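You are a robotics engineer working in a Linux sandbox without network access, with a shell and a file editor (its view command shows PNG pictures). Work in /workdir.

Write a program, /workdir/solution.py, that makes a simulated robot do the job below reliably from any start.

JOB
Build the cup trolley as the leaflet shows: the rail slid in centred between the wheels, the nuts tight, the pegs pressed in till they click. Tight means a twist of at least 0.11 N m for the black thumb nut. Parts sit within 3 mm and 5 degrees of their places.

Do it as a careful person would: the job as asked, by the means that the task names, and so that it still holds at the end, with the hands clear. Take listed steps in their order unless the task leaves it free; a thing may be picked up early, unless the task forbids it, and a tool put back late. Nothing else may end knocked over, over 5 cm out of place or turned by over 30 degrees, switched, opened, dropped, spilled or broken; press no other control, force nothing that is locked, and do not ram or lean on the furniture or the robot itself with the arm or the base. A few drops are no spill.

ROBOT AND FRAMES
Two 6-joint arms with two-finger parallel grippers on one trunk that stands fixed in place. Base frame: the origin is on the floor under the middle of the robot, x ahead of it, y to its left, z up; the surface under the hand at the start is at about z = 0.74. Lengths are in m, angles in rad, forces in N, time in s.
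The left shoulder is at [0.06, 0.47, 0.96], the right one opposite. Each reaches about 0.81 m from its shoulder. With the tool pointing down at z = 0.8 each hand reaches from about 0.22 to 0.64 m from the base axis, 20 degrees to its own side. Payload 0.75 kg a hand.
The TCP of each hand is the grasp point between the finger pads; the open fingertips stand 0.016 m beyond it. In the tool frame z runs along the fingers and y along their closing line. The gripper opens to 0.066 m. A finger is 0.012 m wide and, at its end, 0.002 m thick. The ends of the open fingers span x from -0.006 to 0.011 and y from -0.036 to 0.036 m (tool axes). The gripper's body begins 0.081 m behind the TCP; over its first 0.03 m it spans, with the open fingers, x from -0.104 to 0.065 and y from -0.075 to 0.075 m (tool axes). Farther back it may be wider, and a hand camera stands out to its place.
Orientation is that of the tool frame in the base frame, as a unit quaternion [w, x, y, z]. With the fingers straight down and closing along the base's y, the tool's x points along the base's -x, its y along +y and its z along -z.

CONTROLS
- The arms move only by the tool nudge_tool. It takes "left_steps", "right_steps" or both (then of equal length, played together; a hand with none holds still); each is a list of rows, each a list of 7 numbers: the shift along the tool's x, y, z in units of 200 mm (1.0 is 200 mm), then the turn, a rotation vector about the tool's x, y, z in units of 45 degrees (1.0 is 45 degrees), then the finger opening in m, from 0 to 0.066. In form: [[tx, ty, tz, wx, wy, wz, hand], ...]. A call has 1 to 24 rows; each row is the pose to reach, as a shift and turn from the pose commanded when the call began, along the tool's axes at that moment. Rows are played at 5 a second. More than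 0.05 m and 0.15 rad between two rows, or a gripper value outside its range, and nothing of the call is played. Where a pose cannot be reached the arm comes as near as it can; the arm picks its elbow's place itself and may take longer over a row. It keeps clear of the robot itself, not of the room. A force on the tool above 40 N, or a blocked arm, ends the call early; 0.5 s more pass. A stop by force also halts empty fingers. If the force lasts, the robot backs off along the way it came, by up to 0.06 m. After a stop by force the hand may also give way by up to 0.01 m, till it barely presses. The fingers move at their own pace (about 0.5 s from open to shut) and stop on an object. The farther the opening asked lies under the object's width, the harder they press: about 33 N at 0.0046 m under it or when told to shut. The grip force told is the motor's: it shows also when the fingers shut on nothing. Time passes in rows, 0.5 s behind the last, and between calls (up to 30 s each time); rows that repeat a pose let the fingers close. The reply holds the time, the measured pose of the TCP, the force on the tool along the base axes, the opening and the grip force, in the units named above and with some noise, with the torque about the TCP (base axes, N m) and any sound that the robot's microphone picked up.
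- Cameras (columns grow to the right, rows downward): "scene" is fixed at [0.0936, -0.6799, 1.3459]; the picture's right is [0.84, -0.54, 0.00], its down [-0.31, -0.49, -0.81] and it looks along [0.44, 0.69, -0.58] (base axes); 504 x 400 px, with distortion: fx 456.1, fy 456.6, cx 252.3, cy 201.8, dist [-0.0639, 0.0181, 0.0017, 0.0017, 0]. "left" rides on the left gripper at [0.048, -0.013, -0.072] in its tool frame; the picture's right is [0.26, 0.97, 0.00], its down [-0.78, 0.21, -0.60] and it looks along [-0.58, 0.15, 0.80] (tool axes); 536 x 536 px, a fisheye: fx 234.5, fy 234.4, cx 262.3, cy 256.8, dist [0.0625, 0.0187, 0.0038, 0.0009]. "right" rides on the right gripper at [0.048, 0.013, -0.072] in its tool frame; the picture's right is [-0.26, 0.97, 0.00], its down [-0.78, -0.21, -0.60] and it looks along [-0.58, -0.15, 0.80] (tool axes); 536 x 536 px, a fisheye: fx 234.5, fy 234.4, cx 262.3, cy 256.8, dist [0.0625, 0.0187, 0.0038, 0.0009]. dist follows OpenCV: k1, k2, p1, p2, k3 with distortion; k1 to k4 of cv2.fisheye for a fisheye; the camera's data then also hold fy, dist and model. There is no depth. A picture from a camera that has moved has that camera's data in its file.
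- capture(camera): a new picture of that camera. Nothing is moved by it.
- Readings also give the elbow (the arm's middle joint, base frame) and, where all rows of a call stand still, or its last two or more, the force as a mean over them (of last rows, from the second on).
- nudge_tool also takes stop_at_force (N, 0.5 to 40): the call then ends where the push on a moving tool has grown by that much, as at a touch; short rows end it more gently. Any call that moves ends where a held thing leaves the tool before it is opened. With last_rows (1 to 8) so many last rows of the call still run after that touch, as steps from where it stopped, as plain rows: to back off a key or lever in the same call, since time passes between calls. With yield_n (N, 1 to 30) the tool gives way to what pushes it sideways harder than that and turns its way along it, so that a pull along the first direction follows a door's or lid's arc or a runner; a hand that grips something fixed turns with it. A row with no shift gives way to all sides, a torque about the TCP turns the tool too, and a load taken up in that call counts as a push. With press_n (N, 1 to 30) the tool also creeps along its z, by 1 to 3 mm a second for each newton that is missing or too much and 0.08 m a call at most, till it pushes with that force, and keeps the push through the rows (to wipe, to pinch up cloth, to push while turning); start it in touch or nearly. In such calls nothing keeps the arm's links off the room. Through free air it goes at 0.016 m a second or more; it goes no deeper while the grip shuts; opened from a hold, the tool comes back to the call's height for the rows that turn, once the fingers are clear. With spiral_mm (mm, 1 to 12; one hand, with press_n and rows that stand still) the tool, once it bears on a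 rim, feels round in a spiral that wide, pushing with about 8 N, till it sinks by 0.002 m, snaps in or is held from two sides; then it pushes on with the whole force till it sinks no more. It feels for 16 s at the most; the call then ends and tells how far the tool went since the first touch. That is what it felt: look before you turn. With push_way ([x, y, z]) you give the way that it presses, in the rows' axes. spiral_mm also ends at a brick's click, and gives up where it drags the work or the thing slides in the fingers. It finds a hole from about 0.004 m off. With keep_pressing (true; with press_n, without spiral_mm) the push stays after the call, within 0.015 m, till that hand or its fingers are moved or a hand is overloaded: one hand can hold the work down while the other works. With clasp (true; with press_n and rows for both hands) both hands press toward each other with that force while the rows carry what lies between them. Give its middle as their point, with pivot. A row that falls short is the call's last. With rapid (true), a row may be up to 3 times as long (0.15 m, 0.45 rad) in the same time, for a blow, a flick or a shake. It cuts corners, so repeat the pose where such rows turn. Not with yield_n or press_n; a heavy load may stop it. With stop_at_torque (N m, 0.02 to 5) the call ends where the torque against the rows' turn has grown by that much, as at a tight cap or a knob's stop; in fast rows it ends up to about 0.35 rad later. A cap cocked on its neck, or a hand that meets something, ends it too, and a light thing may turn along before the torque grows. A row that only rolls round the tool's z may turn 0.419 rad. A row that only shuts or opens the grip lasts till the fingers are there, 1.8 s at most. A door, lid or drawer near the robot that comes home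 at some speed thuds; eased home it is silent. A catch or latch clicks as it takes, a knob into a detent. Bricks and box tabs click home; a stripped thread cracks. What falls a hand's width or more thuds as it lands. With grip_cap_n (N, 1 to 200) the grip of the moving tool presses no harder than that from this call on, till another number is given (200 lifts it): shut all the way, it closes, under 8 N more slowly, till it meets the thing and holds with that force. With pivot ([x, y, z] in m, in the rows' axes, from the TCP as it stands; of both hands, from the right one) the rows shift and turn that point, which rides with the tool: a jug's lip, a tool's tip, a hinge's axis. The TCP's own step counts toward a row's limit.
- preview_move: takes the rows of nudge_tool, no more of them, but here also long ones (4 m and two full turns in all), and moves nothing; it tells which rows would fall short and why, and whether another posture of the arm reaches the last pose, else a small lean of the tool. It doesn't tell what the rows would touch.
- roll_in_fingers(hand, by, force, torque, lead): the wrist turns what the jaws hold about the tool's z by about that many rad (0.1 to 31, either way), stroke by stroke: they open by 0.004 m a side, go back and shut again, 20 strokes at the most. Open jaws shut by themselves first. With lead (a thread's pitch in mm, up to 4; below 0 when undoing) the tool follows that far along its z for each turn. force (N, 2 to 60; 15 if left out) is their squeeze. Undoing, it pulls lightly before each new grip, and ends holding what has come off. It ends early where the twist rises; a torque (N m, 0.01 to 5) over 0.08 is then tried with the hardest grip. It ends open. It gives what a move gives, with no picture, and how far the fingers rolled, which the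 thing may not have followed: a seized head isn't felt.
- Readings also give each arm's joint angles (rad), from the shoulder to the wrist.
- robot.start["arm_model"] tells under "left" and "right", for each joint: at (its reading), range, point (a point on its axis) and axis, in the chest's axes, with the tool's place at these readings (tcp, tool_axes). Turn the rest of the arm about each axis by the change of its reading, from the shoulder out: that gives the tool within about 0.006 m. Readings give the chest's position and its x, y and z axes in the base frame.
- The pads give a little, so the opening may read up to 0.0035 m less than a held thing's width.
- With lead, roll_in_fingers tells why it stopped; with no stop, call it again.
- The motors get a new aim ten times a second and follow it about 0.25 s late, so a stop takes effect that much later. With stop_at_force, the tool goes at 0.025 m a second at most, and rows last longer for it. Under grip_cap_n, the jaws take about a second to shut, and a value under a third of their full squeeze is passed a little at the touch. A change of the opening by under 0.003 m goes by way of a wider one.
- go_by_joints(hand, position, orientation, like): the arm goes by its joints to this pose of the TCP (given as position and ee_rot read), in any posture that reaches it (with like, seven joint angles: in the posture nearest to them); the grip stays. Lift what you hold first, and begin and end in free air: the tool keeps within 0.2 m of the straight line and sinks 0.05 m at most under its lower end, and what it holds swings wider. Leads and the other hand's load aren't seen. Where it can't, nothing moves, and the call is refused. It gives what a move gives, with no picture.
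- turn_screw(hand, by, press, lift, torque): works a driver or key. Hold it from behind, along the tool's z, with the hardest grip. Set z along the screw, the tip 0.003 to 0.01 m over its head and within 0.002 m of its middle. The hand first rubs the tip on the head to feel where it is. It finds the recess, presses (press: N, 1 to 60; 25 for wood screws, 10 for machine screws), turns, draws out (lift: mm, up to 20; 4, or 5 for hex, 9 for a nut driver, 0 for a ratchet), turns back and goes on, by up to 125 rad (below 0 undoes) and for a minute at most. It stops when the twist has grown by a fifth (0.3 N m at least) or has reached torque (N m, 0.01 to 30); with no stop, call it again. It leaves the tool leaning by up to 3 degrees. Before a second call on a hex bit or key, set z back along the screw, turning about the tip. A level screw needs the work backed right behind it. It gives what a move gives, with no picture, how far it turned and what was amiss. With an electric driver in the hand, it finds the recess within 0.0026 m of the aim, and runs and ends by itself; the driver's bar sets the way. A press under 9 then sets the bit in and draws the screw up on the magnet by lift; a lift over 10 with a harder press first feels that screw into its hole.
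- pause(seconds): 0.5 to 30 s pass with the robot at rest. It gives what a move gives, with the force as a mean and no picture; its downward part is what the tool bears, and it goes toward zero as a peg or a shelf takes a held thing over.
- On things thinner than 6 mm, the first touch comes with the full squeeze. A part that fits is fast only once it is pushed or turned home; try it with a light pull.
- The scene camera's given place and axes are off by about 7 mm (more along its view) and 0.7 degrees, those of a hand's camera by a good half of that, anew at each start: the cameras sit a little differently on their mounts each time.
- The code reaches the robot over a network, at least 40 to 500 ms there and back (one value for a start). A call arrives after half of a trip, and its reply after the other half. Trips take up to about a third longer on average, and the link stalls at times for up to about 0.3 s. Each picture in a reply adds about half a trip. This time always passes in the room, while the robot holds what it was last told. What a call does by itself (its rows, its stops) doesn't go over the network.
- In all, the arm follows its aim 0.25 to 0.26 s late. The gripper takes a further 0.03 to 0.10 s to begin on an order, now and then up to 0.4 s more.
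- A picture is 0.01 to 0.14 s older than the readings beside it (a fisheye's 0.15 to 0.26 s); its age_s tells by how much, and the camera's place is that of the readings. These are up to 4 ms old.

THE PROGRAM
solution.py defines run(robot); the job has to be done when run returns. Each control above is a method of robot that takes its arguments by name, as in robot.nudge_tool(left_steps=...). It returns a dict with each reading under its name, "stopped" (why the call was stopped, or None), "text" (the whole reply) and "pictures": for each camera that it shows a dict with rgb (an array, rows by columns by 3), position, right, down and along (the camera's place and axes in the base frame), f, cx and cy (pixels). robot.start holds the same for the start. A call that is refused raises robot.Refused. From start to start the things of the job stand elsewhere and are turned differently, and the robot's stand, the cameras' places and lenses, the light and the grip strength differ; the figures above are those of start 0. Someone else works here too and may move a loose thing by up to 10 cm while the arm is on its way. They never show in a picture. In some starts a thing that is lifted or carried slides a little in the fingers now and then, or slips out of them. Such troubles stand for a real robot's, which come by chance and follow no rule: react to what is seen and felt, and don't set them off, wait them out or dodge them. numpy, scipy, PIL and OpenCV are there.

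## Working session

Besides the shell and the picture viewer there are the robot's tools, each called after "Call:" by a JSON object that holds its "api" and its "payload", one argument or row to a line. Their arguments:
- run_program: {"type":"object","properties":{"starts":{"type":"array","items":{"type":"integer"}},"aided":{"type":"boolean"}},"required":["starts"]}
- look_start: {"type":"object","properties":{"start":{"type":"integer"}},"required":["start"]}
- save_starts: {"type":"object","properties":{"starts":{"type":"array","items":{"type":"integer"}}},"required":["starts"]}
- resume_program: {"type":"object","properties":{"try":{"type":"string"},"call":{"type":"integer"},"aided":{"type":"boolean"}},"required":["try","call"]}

Start 0 reads:
clock: 0.0
left_position: [0.4123, 0.2305, 1.0129]
left_ee_rot: [-0.004, 0.001, 1.0, 0.003]
left_wrist_force: [0.0, -0.4, -0.1]
left_moment: [-0.04, -0.03, -0.01]
left_grip_width: 0.0661
left_grasp_force: 0.0
left_joint angles: [0.597, 0.241, 0.0, 1.412, -0.002, 1.501, 0.595]
left_elbow: [0.1688, 0.3964, 1.2357]
right_position: [0.273, -0.0962, 1.0629]
right_ee_rot: [-0.003, 0.0, 1.0, -0.004]
right_wrist_force: [-1.3, -0.3, -0.2]
right_moment: [-0.01, -0.01, -0.01]
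right_grip_width: 0.066
right_grasp_force: 0.1
right_joint angles: [1.052, 0.257, 0.0, 1.222, 0.002, 1.674, 1.051]
right_elbow: [0.1246, -0.3567, 1.2365]
chest position: [-0.0001, -0.0, 0.96]
chest axes: [[1.0, 0.0004, 0.0], [-0.0004, 1.0, 0.0], [0.0, 0.0, 1.0]]
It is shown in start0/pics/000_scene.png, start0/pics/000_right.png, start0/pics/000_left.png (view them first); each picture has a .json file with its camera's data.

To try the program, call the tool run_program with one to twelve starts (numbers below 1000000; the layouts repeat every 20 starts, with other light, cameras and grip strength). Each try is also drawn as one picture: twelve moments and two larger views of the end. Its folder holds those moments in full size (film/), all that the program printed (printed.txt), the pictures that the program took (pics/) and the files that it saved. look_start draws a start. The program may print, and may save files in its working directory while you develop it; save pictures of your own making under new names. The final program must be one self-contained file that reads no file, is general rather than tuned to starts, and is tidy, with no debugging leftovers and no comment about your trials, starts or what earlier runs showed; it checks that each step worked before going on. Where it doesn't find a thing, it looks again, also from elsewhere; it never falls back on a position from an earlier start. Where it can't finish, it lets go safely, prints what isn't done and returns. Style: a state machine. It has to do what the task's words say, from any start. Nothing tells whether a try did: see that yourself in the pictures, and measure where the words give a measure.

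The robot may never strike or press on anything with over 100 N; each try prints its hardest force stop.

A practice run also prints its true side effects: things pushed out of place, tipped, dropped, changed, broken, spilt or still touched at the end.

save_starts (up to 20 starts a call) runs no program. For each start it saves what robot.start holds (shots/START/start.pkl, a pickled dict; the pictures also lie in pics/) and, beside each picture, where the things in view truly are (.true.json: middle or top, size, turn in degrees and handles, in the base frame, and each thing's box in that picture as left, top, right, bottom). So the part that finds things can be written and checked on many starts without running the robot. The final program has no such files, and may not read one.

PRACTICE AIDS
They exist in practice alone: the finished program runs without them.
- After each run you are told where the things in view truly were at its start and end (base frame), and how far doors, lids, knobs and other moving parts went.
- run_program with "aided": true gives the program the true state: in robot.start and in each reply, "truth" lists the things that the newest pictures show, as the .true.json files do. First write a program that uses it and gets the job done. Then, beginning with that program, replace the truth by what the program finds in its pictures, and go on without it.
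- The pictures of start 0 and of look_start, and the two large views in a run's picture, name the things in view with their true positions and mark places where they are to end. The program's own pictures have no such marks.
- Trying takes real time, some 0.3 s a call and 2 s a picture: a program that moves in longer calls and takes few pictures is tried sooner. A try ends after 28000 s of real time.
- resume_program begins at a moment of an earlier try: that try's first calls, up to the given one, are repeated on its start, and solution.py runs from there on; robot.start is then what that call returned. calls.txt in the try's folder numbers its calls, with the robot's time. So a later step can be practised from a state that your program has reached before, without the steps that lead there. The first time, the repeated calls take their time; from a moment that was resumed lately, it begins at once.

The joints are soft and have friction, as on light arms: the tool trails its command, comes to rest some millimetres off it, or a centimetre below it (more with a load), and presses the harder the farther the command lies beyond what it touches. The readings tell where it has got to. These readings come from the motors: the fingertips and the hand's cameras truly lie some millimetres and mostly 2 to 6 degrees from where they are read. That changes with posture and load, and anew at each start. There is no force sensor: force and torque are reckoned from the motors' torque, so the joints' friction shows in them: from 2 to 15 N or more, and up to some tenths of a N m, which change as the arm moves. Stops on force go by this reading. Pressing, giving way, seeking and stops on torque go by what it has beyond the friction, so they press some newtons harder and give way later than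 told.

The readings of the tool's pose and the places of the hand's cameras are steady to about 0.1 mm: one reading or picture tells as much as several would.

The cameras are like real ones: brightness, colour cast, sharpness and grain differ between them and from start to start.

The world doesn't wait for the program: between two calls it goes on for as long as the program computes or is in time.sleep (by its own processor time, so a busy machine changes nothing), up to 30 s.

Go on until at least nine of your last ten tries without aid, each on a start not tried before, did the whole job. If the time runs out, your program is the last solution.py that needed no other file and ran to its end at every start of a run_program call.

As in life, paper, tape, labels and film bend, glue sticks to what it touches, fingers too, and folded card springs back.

```bash
cd /workdir; ls -laR . | head -50; for f in start0/pics/*.json; do echo $f; cat $f; echo; done; nproc; free -g; python3 -c "import cv2, numpy, scipy, sys; print(cv2.__version__, numpy.__version__, scipy.__version__, sys.version)"
```

```text
.:
total 16
drwxr-xr-x  4 agent agent 4096 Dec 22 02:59 .
drwxr-xr-x 22 root  root  4096 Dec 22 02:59 ..
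drwxr-xr-x  2 agent agent 4096 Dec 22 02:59 pics
drwxr-xr-x  3 agent agent 4096 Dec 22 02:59 start0

./pics:
total 8
drwxr-xr-x 2 agent agent 4096 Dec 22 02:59 .
drwxr-xr-x 4 agent agent 4096 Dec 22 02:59 ..

./start0:
total 12
drwxr-xr-x 3 agent agent 4096 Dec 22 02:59 .
drwxr-xr-x 4 agent agent 4096 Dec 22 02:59 ..
drwxr-xr-x 2 agent agent 4096 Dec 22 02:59 pics

./start0/pics:
total 988
drwxr-xr-x 2 agent agent   4096 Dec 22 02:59 .
drwxr-xr-x 3 agent agent   4096 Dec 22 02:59 ..
-rw-r--r-- 1 agent agent    272 Jan  1  1970 000_left.json
-rw-r--r-- 1 agent agent 355953 Jan  1  1970 000_left.png
-rw-r--r-- 1 agent agent    275 Jan  1  1970 000_right.json
-rw-r--r-- 1 agent agent 336789 Jan  1  1970 000_right.png
-rw-r--r-- 1 agent agent    277 Jan  1  1970 000_scene.json
-rw-r--r-- 1 agent agent 290866 Jan  1  1970 000_scene.png
start0/pics/000_left.json
{"position": [0.3643, 0.2171, 1.0861], "right": [-0.255, 0.9669, 0.0075], "down": [0.7817, 0.2016, 0.5903], "along": [0.5692, 0.1564, -0.8072], "f": 234.5, "cx": 262.3, "cy": 256.8, "fy": 234.4, "dist": [0.0625, 0.0187, 0.0038, 0.0009], "model": "fisheye", "age_s": 0.239}
start0/pics/000_right.json
{"position": [0.2257, -0.0823, 1.1353], "right": [0.255, 0.9668, -0.0128], "down": [0.7806, -0.1981, 0.5929], "along": [0.5707, -0.1611, -0.8052], "f": 234.5, "cx": 262.3, "cy": 256.8, "fy": 234.4, "dist": [0.0625, 0.0187, 0.0038, 0.0009], "model": "fisheye", "age_s": 0.219}
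start0/pics/000_scene.json
{"position": [0.0936, -0.6799, 1.3459], "right": [0.8427, -0.5384, 0.0], "down": [-0.3125, -0.4891, -0.8143], "along": [0.4385, 0.6862, -0.5804], "f": 456.1, "cx": 252.3, "cy": 201.8, "fy": 456.6, "dist": [-0.0639, 0.0181, 0.0017, 0.0017, 0], "model": "radial", "age_s": 0.118}
2
               total        used        free      shared  buff/cache   available
Mem:               3           0           3           0           0           3
Swap:              0           0           0
4.12.0 2.3.5 1.16.1 3.13.15 (main, Aug  5 2026, 12:25:43) [GCC 15.3.0]
```

View /workdir/start0/pics/000_scene.png

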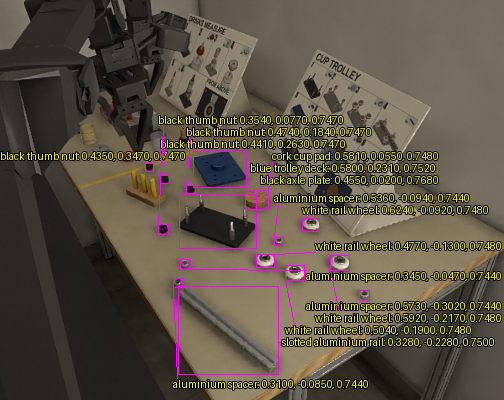

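View /workdir/start0/pics/000_right.png

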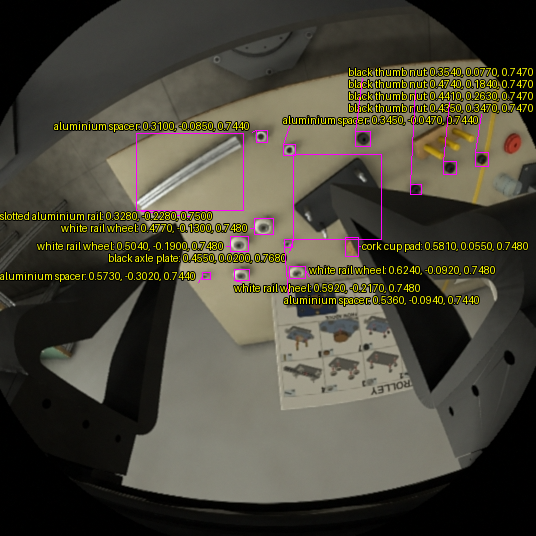

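View /workdir/start0/pics/000_left.png

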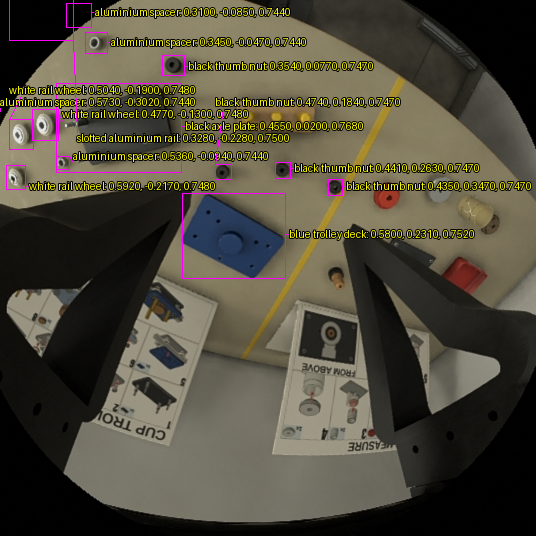

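Call:
{"api": "save_starts", "payload": {
  "starts": [0,1,2,3,4,5,6,7,8,9,10,11,12,13,14,15,16,17,18,19]
}}

```text
shots/0: start.pkl, pics/000_scene.true.json, pics/000_right.true.json, pics/000_left.true.json
shots/1: start.pkl, pics/000_scene.true.json, pics/000_right.true.json, pics/000_left.true.json
shots/2: start.pkl, pics/000_scene.true.json, pics/000_right.true.json, pics/000_left.true.json
shots/3: start.pkl, pics/000_scene.true.json, pics/000_right.true.json, pics/000_left.true.json
shots/4: start.pkl, pics/000_scene.true.json, pics/000_right.true.json, pics/000_left.true.json
shots/5: start.pkl, pics/000_scene.true.json, pics/000_right.true.json, pics/000_left.true.json
shots/6: start.pkl, pics/000_scene.true.json, pics/000_right.true.json, pics/000_left.true.json
shots/7: start.pkl, pics/000_scene.true.json, pics/000_right.true.json, pics/000_left.true.json
shots/8: start.pkl, pics/000_scene.true.json, pics/000_right.true.json, pics/000_left.true.json
shots/9: start.pkl, pics/000_scene.true.json, pics/000_right.true.json, pics/000_left.true.json
shots/10: start.pkl, pics/000_scene.true.json, pics/000_right.true.json, pics/000_left.true.json
shots/11: start.pkl, pics/000_scene.true.json, pics/000_right.true.json, pics/000_left.true.json
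shots/12: start.pkl, pics/000_scene.true.json, pics/000_right.true.json, pics/000_left.true.json
shots/13: start.pkl, pics/000_scene.true.json, pics/000_right.true.json, pics/000_left.true.json
shots/14: start.pkl, pics/000_scene.true.json, pics/000_right.true.json, pics/000_left.true.json
shots/15: start.pkl, pics/000_scene.true.json, pics/000_right.true.json, pics/000_left.true.json
shots/16: start.pkl, pics/000_scene.true.json, pics/000_right.true.json, pics/000_left.true.json
shots/17: start.pkl, pics/000_scene.true.json, pics/000_right.true.json, pics/000_left.true.json
shots/18: start.pkl, pics/000_scene.true.json, pics/000_right.true.json, pics/000_left.true.json
shots/19: start.pkl, pics/000_scene.true.json, pics/000_right.true.json, pics/000_left.true.json
```

```bash
cd /workdir; ls -R shots/0; for f in shots/0/pics/*.true.json; do echo $f; cat $f; echo; done; python3 -c "
import pickle
s=pickle.load(open('shots/0/start.pkl','rb'))
for k,v in s.items():
    if k=='pictures':
        for c,p in v.items(): print(c,{a:(b if a!='rgb' else b.shape) for a,b in p.items()})
    else: print(k,':',v)
"
```

```text
shots/0:
pics
start.pkl

shots/0/pics:
000_left.json
000_left.png
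000_left.true.json
000_right.json
000_right.png
000_right.true.json
000_scene.json
000_scene.png
000_scene.true.json
shots/0/pics/000_left.true.json
{"time_s": 0.0, "things": [{"name": "black axle plate", "centre": [0.455, 0.02, 0.768], "size": [0.15, 0.084, 0.056], "yaw": -63.0, "tilt": 0, "foot_top_z": [0.74, 0.796], "box": [56, 83, 181, 172]}, {"name": "aluminium spacer", "centre": [0.573, -0.302, 0.744], "size": [0.017, 0.017, 0.009], "yaw": 63.0, "tilt": 0, "foot_top_z": [0.74, 0.749], "box": [-18, 152, -6, 166]}, {"name": "white rail wheel", "centre": [0.477, -0.13, 0.748], "size": [0.036, 0.036, 0.016], "yaw": -95.0, "tilt": 0, "foot_top_z": [0.74, 0.756], "box": [32, 109, 58, 140]}, {"name": "aluminium spacer", "centre": [0.345, -0.047, 0.744], "size": [0.017, 0.017, 0.009], "yaw": -141.0, "tilt": 0, "foot_top_z": [0.74, 0.749], "box": [85, 32, 107, 53]}, {"name": "white rail wheel", "centre": [0.624, -0.092, 0.748], "size": [0.036, 0.036, 0.016], "yaw": -89.0, "tilt": 0, "foot_top_z": [0.74, 0.756]}, {"name": "aluminium spacer", "centre": [0.31, -0.085, 0.744], "size": [0.017, 0.017, 0.009], "yaw": -102.0, "tilt": 0, "foot_top_z": [0.74, 0.749], "box": [66, 3, 91, 27]}, {"name": "white rail wheel", "centre": [0.592, -0.217, 0.748], "size": [0.036, 0.036, 0.016], "yaw": -59.0, "tilt": 0, "foot_top_z": [0.74, 0.756], "box": [6, 165, 25, 189]}, {"name": "aluminium spacer", "centre": [0.536, -0.094, 0.744], "size": [0.017, 0.017, 0.009], "yaw": -109.0, "tilt": 0, "foot_top_z": [0.74, 0.749], "box": [56, 156, 69, 169]}, {"name": "white rail wheel", "centre": [0.504, -0.19, 0.748], "size": [0.036, 0.036, 0.016], "yaw": -113.0, "tilt": 0, "foot_top_z": [0.74, 0.756], "box": [9, 119, 33, 149]}, {"name": "slotted aluminium rail", "centre": [0.328, -0.228, 0.75], "size":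 [0.22, 0.02, 0.02], "yaw": -78.0, "tilt": 0, "foot_top_z": [0.74, 0.76], "box": [9, -7, 73, 40]}, {"name": "blue trolley deck", "centre": [0.58, 0.231, 0.752], "size": [0.15, 0.102, 0.024], "yaw": -102.0, "tilt": 0, "foot_top_z": [0.74, 0.764], "box": [182, 193, 285, 278]}, {"name": "cork cup pad", "centre": [0.581, 0.055, 0.748], "size": [0.056, 0.056, 0.017], "yaw": 52.0, "tilt": 0, "foot_top_z": [0.74, 0.757]}, {"name": "black thumb nut", "centre": [0.435, 0.347, 0.747], "size": [0.02, 0.02, 0.014], "yaw": -118.0, "tilt": 0, "foot_top_z": [0.74, 0.754], "box": [328, 179, 342, 195]}, {"name": "black thumb nut", "centre": [0.441, 0.263, 0.747], "size": [0.02, 0.02, 0.014], "yaw": 164.0, "tilt": 0, "foot_top_z": [0.74, 0.754], "box": [275, 162, 290, 178]}, {"name": "black thumb nut", "centre": [0.474, 0.184, 0.747], "size": [0.02, 0.02, 0.014], "yaw": -32.0, "tilt": 0, "foot_top_z": [0.74, 0.754], "box": [215, 164, 231, 179]}, {"name": "black thumb nut", "centre": [0.354, 0.077, 0.747], "size": [0.02, 0.02, 0.014], "yaw": -83.0, "tilt": 0, "foot_top_z": [0.74, 0.754], "box": [162, 55, 184, 75]}]}
shots/0/pics/000_right.true.json
{"time_s": 0.0, "things": [{"name": "black axle plate", "centre": [0.455, 0.02, 0.768], "size": [0.15, 0.084, 0.056], "yaw": -63.0, "tilt": 0, "foot_top_z": [0.74, 0.796], "box": [293, 154, 381, 239]}, {"name": "aluminium spacer", "centre": [0.573, -0.302, 0.744], "size": [0.017, 0.017, 0.009], "yaw": 63.0, "tilt": 0, "foot_top_z": [0.74, 0.749], "box": [202, 272, 210, 279]}, {"name": "white rail wheel", "centre": [0.477, -0.13, 0.748], "size": [0.036, 0.036, 0.016], "yaw": -95.0, "tilt": 0, "foot_top_z": [0.74, 0.756], "box": [254, 218, 273, 234]}, {"name": "aluminium spacer", "centre": [0.345, -0.047, 0.744], "size": [0.017, 0.017, 0.009], "yaw":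 -141.0, "tilt": 0, "foot_top_z": [0.74, 0.749], "box": [283, 144, 295, 155]}, {"name": "white rail wheel", "centre": [0.624, -0.092, 0.748], "size": [0.036, 0.036, 0.016], "yaw": -89.0, "tilt": 0, "foot_top_z": [0.74, 0.756], "box": [289, 266, 305, 278]}, {"name": "aluminium spacer", "centre": [0.31, -0.085, 0.744], "size": [0.017, 0.017, 0.009], "yaw": -102.0, "tilt": 0, "foot_top_z": [0.74, 0.749], "box": [256, 130, 267, 142]}, {"name": "white rail wheel", "centre": [0.592, -0.217, 0.748], "size": [0.036, 0.036, 0.016], "yaw": -59.0, "tilt": 0, "foot_top_z": [0.74, 0.756], "box": [234, 269, 249, 280]}, {"name": "aluminium spacer", "centre": [0.536, -0.094, 0.744], "size": [0.017, 0.017, 0.009], "yaw": -109.0, "tilt": 0, "foot_top_z": [0.74, 0.749], "box": [284, 239, 292, 247]}, {"name": "white rail wheel", "centre": [0.504, -0.19, 0.748], "size": [0.036, 0.036, 0.016], "yaw": -113.0, "tilt": 0, "foot_top_z": [0.74, 0.756], "box": [230, 236, 248, 251]}, {"name": "slotted aluminium rail", "centre": [0.328, -0.228, 0.75], "size": [0.22, 0.02, 0.02], "yaw": -78.0, "tilt": 0, "foot_top_z": [0.74, 0.76], "box": [136, 133, 243, 210]}, {"name": "blue trolley deck", "centre": [0.58, 0.231, 0.752], "size": [0.15, 0.102, 0.024], "yaw": -102.0, "tilt": 0, "foot_top_z": [0.74, 0.764]}, {"name": "cork cup pad", "centre": [0.581, 0.055, 0.748], "size": [0.056, 0.056, 0.017], "yaw": 52.0, "tilt": 0, "foot_top_z": [0.74, 0.757], "box": [345, 237, 358, 256]}, {"name": "black thumb nut", "centre": [0.435, 0.347, 0.747], "size": [0.02, 0.02, 0.014], "yaw": -118.0, "tilt": 0, "foot_top_z": [0.74, 0.754], "box": [475, 152, 488, 166]}, {"name": "black thumb nut", "centre": [0.441, 0.263, 0.747], "size": [0.02, 0.02, 0.014], "yaw": 164.0, "tilt": 0, "foot_top_z": [0.74, 0.754], "box": [443,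 161, 456, 174]}, {"name": "black thumb nut", "centre": [0.474, 0.184, 0.747], "size": [0.02, 0.02, 0.014], "yaw": -32.0, "tilt": 0, "foot_top_z": [0.74, 0.754], "box": [410, 184, 421, 194]}, {"name": "black thumb nut", "centre": [0.354, 0.077, 0.747], "size": [0.02, 0.02, 0.014], "yaw": -83.0, "tilt": 0, "foot_top_z": [0.74, 0.754], "box": [355, 131, 370, 146]}]}
shots/0/pics/000_scene.true.json
{"time_s": 0.0, "things": [{"name": "black axle plate", "centre": [0.455, 0.02, 0.768], "size": [0.15, 0.084, 0.056], "yaw": -63.0, "tilt": 0, "foot_top_z": [0.74, 0.796], "box": [179, 194, 256, 248]}, {"name": "aluminium spacer", "centre": [0.573, -0.302, 0.744], "size": [0.017, 0.017, 0.009], "yaw": 63.0, "tilt": 0, "foot_top_z": [0.74, 0.749], "box": [359, 290, 369, 300]}, {"name": "white rail wheel", "centre": [0.477, -0.13, 0.748], "size": [0.036, 0.036, 0.016], "yaw": -95.0, "tilt": 0, "foot_top_z": [0.74, 0.756], "box": [256, 254, 274, 267]}, {"name": "aluminium spacer", "centre": [0.345, -0.047, 0.744], "size": [0.017, 0.017, 0.009], "yaw": -141.0, "tilt": 0, "foot_top_z": [0.74, 0.749], "box": [180, 259, 190, 269]}, {"name": "white rail wheel", "centre": [0.624, -0.092, 0.748], "size": [0.036, 0.036, 0.016], "yaw": -89.0, "tilt": 0, "foot_top_z": [0.74, 0.756], "box": [302, 218, 319, 231]}, {"name": "aluminium spacer", "centre": [0.31, -0.085, 0.744], "size": [0.017, 0.017, 0.009], "yaw": -102.0, "tilt": 0, "foot_top_z": [0.74, 0.749], "box": [173, 278, 182, 287]}, {"name": "white rail wheel", "centre": [0.592, -0.217, 0.748], "size": [0.036, 0.036, 0.016], "yaw": -59.0, "tilt": 0, "foot_top_z": [0.74, 0.756], "box": [330, 255, 349, 270]}, {"name": "aluminium spacer", "centre": [0.536, -0.094, 0.744], "size": [0.017, 0.017, 0.009], "yaw": -109.0, "tilt": 0, "foot_top_z":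 [0.74, 0.749], "box": [274, 237, 283, 245]}, {"name": "white rail wheel", "centre": [0.504, -0.19, 0.748], "size": [0.036, 0.036, 0.016], "yaw": -113.0, "tilt": 0, "foot_top_z": [0.74, 0.756], "box": [285, 265, 304, 280]}, {"name": "slotted aluminium rail", "centre": [0.328, -0.228, 0.75], "size": [0.22, 0.02, 0.02], "yaw": -78.0, "tilt": 0, "foot_top_z": [0.74, 0.76], "box": [178, 286, 278, 374]}, {"name": "blue trolley deck", "centre": [0.58, 0.231, 0.752], "size": [0.15, 0.102, 0.024], "yaw": -102.0, "tilt": 0, "foot_top_z": [0.74, 0.764], "box": [193, 151, 246, 187]}, {"name": "cork cup pad", "centre": [0.581, 0.055, 0.748], "size": [0.056, 0.056, 0.017], "yaw": 52.0, "tilt": 0, "foot_top_z": [0.74, 0.757], "box": [245, 190, 268, 209]}, {"name": "black thumb nut", "centre": [0.435, 0.347, 0.747], "size": [0.02, 0.02, 0.014], "yaw": -118.0, "tilt": 0, "foot_top_z": [0.74, 0.754], "box": [145, 163, 153, 171]}, {"name": "black thumb nut", "centre": [0.441, 0.263, 0.747], "size": [0.02, 0.02, 0.014], "yaw": 164.0, "tilt": 0, "foot_top_z": [0.74, 0.754], "box": [160, 175, 169, 183]}, {"name": "black thumb nut", "centre": [0.474, 0.184, 0.747], "size": [0.02, 0.02, 0.014], "yaw": -32.0, "tilt": 0, "foot_top_z": [0.74, 0.754], "box": [186, 185, 195, 193]}, {"name": "black thumb nut", "centre": [0.354, 0.077, 0.747], "size": [0.02, 0.02, 0.014], "yaw": -83.0, "tilt": 0, "foot_top_z": [0.74, 0.754], "box": [158, 224, 168, 234]}]}
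stopped : None
text : clock: 0.0
left_position: [0.4123, 0.2305, 1.0129]
left_ee_rot: [-0.004, 0.001, 1.0, 0.003]
left_wrist_force: [0.0, -0.4, -0.1]
left_moment: [-0.04, -0.03, -0.01]
left_grip_width: 0.0661
left_grasp_force: 0.0
left_joint angles: [0.597, 0.241, 0.0, 1.412, -0.002, 1.501, 0.595]
left_elbow: [0.1688, 0.3964, 1.2357]
right_position: [0.273, -0.0962, 1.0629]
right_ee_rot: [-0.003, 0.0, 1.0, -0.004]
right_wrist_force: [-1.3, -0.3, -0.2]
right_moment: [-0.01, -0.01, -0.01]
right_grip_width: 0.066
right_grasp_force: 0.1
right_joint angles: [1.052, 0.257, 0.0, 1.222, 0.002, 1.674, 1.051]
right_elbow: [0.1246, -0.3567, 1.2365]
chest position: [-0.0001, -0.0, 0.96]
chest axes: [[1.0, 0.0004, 0.0], [-0.0004, 1.0, 0.0], [0.0, 0.0, 1.0]]
clock : 0.0
left_position : [0.4123, 0.2305, 1.0129]
left_ee_rot : [-0.004, 0.001, 1.0, 0.003]
left_wrist_force : [0.0, -0.4, -0.1]
left_moment : [-0.04, -0.03, -0.01]
left_grip_width : 0.0661
left_grasp_force : 0.0
left_joint angles : [0.597, 0.241, 0.0, 1.412, -0.002, 1.501, 0.595]
left_elbow : [0.1688, 0.3964, 1.2357]
right_position : [0.273, -0.0962, 1.0629]
right_ee_rot : [-0.003, 0.0, 1.0, -0.004]
right_wrist_force : [-1.3, -0.3, -0.2]
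right_moment : [-0.01, -0.01, -0.01]
right_grip_width : 0.066
right_grasp_force : 0.1
right_joint angles : [1.052, 0.257, 0.0, 1.222, 0.002, 1.674, 1.051]
right_elbow : [0.1246, -0.3567, 1.2365]
chest position : [-0.0001, -0.0, 0.96]
chest axes : [[1.0, 0.0004, 0.0], [-0.0004, 1.0, 0.0], [0.0, 0.0, 1.0]]
scene {'position': array([ 0.0936, -0.6799,  1.3459]), 'right': array([ 0.8427, -0.5384,  0.    ]), 'down': array([-0.3125, -0.4891, -0.8143]), 'along': array([ 0.4385,  0.6862, -0.5804]), 'f': 456.1, 'cx': 252.3, 'cy': 201.8, 'fy': 456.6, 'dist': array([-0.0639,  0.0181,  0.0017,  0.0017,  0.    ]), 'model': 'radial', 'age_s': 0.118, 'rgb': (400, 504, 3)}
right {'position': array([ 0.2257, -0.0823,  1.1353]), 'right': array([ 0.255 ,  0.9668, -0.0128]), 'down': array([ 0.7806, -0.1981,  0.5929]), 'along': array([ 0.5707, -0.1611, -0.8052]), 'f': 234.5, 'cx': 262.3, 'cy': 256.8, 'fy': 234.4, 'dist': array([0.0625, 0.0187, 0.0038, 0.0009]), 'model': 'fisheye', 'age_s': 0.219, 'rgb': (536, 536, 3)}
left {'position': array([0.3643, 0.2171, 1.0861]), 'right': array([-0.255 ,  0.9669,  0.0075]), 'down': array([0.7817, 0.2016, 0.5903]), 'along': array([ 0.5692,  0.1564, -0.8072]), 'f': 234.5, 'cx': 262.3, 'cy': 256.8, 'fy': 234.4, 'dist': array([0.0625, 0.0187, 0.0038, 0.0009]), 'model': 'fisheye', 'age_s': 0.239, 'rgb': (536, 536, 3)}
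arm_model : {'left': {'at': [0.5976, 0.24068, 0.0, 1.4118, -0.00105, 1.50081, 0.59533], 'range': [[-3.05433, 3.05433], [-1.81514, 1.22173], [0.0, 0.0], [0.03491, 3.10669], [-3.05433, 3.05433], [-1.8326, 2.19911], [-3.05433, 3.05433]], 'point': [[0.06, 0.47, -0.048], [0.06, 0.47, 0.0], [0.06, 0.47, 0.0], [0.1669, 0.3972, 0.2772], [0.3317, 0.285, 0.2608], [0.4141, 0.229, 0.2527], [0.4132, 0.2297, 0.1479]], 'axis': [[0.0, 0.0, -1.0], [0.5627, 0.8267, 0.0], [0.0, 0.0, 0.0], [0.5627, 0.8267, 0.0], [-0.8239, 0.5608, 0.0816], [0.5628, 0.8266, 0.0011], [0.009, -0.0074, 0.9999]], 'slides': [False, False, False, False, False, False, False], 'tcp': [0.4124, 0.2304, 0.053], 'tool_axes': [[-1.0, 0.0015, 0.0082], [0.0016, 1.0, 0.0074], [-0.0082, 0.0074, -0.9999]]}, 'right': {'at': [1.05208, 0.25674, 0.0, 1.22156, 0.00209, 1.67429, 1.05121], 'range': [[-3.05433, 3.05433], [-1.81514, 1.22173], [0.0, 0.0], [0.03491, 3.10669], [-3.05433, 3.05433], [-1.8326, 2.19911], [-3.05433, 3.05433]], 'point': [[0.06, -0.47, -0.0481], [0.06, -0.47, 0.0], [0.06, -0.47, 0.0], [0.1263, -0.3538, 0.2751], [0.225, -0.1809, 0.2935], [0.2744, -0.0944, 0.3028], [0.2736, -0.0953, 0.198]], 'axis': [[0.0, 0.0, 1.0], [-0.8685, 0.4957, 0.0], [0.0, 0.0, 0.0], [-0.8685, 0.4957, 0.0], [0.4936, 0.8648, 0.0924], [-0.8686, 0.4956, 0.002], [-0.0072, -0.0085, -0.9999]], 'slides': [False, False, False, False, False, False, False], 'tcp': [0.273, -0.0961, 0.103], 'tool_axes': [[-1.0, -0.0004, 0.0064], [-0.0004, 1.0, -0.0085], [-0.0064, -0.0085, -0.9999]]}}
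```

```bash
cd /workdir; mkdir -p v; python3 -c "
import cv2, numpy as np
for s in [0,1,2,3]:
    im=cv2.imread(f'shots/{s}/pics/000_scene.png')
    cv2.imwrite(f'v/s{s}.png',cv2.resize(im,None,fx=3,fy=3,interpolation=cv2.INTER_CUBIC))
"
```

```text
(no output)
```

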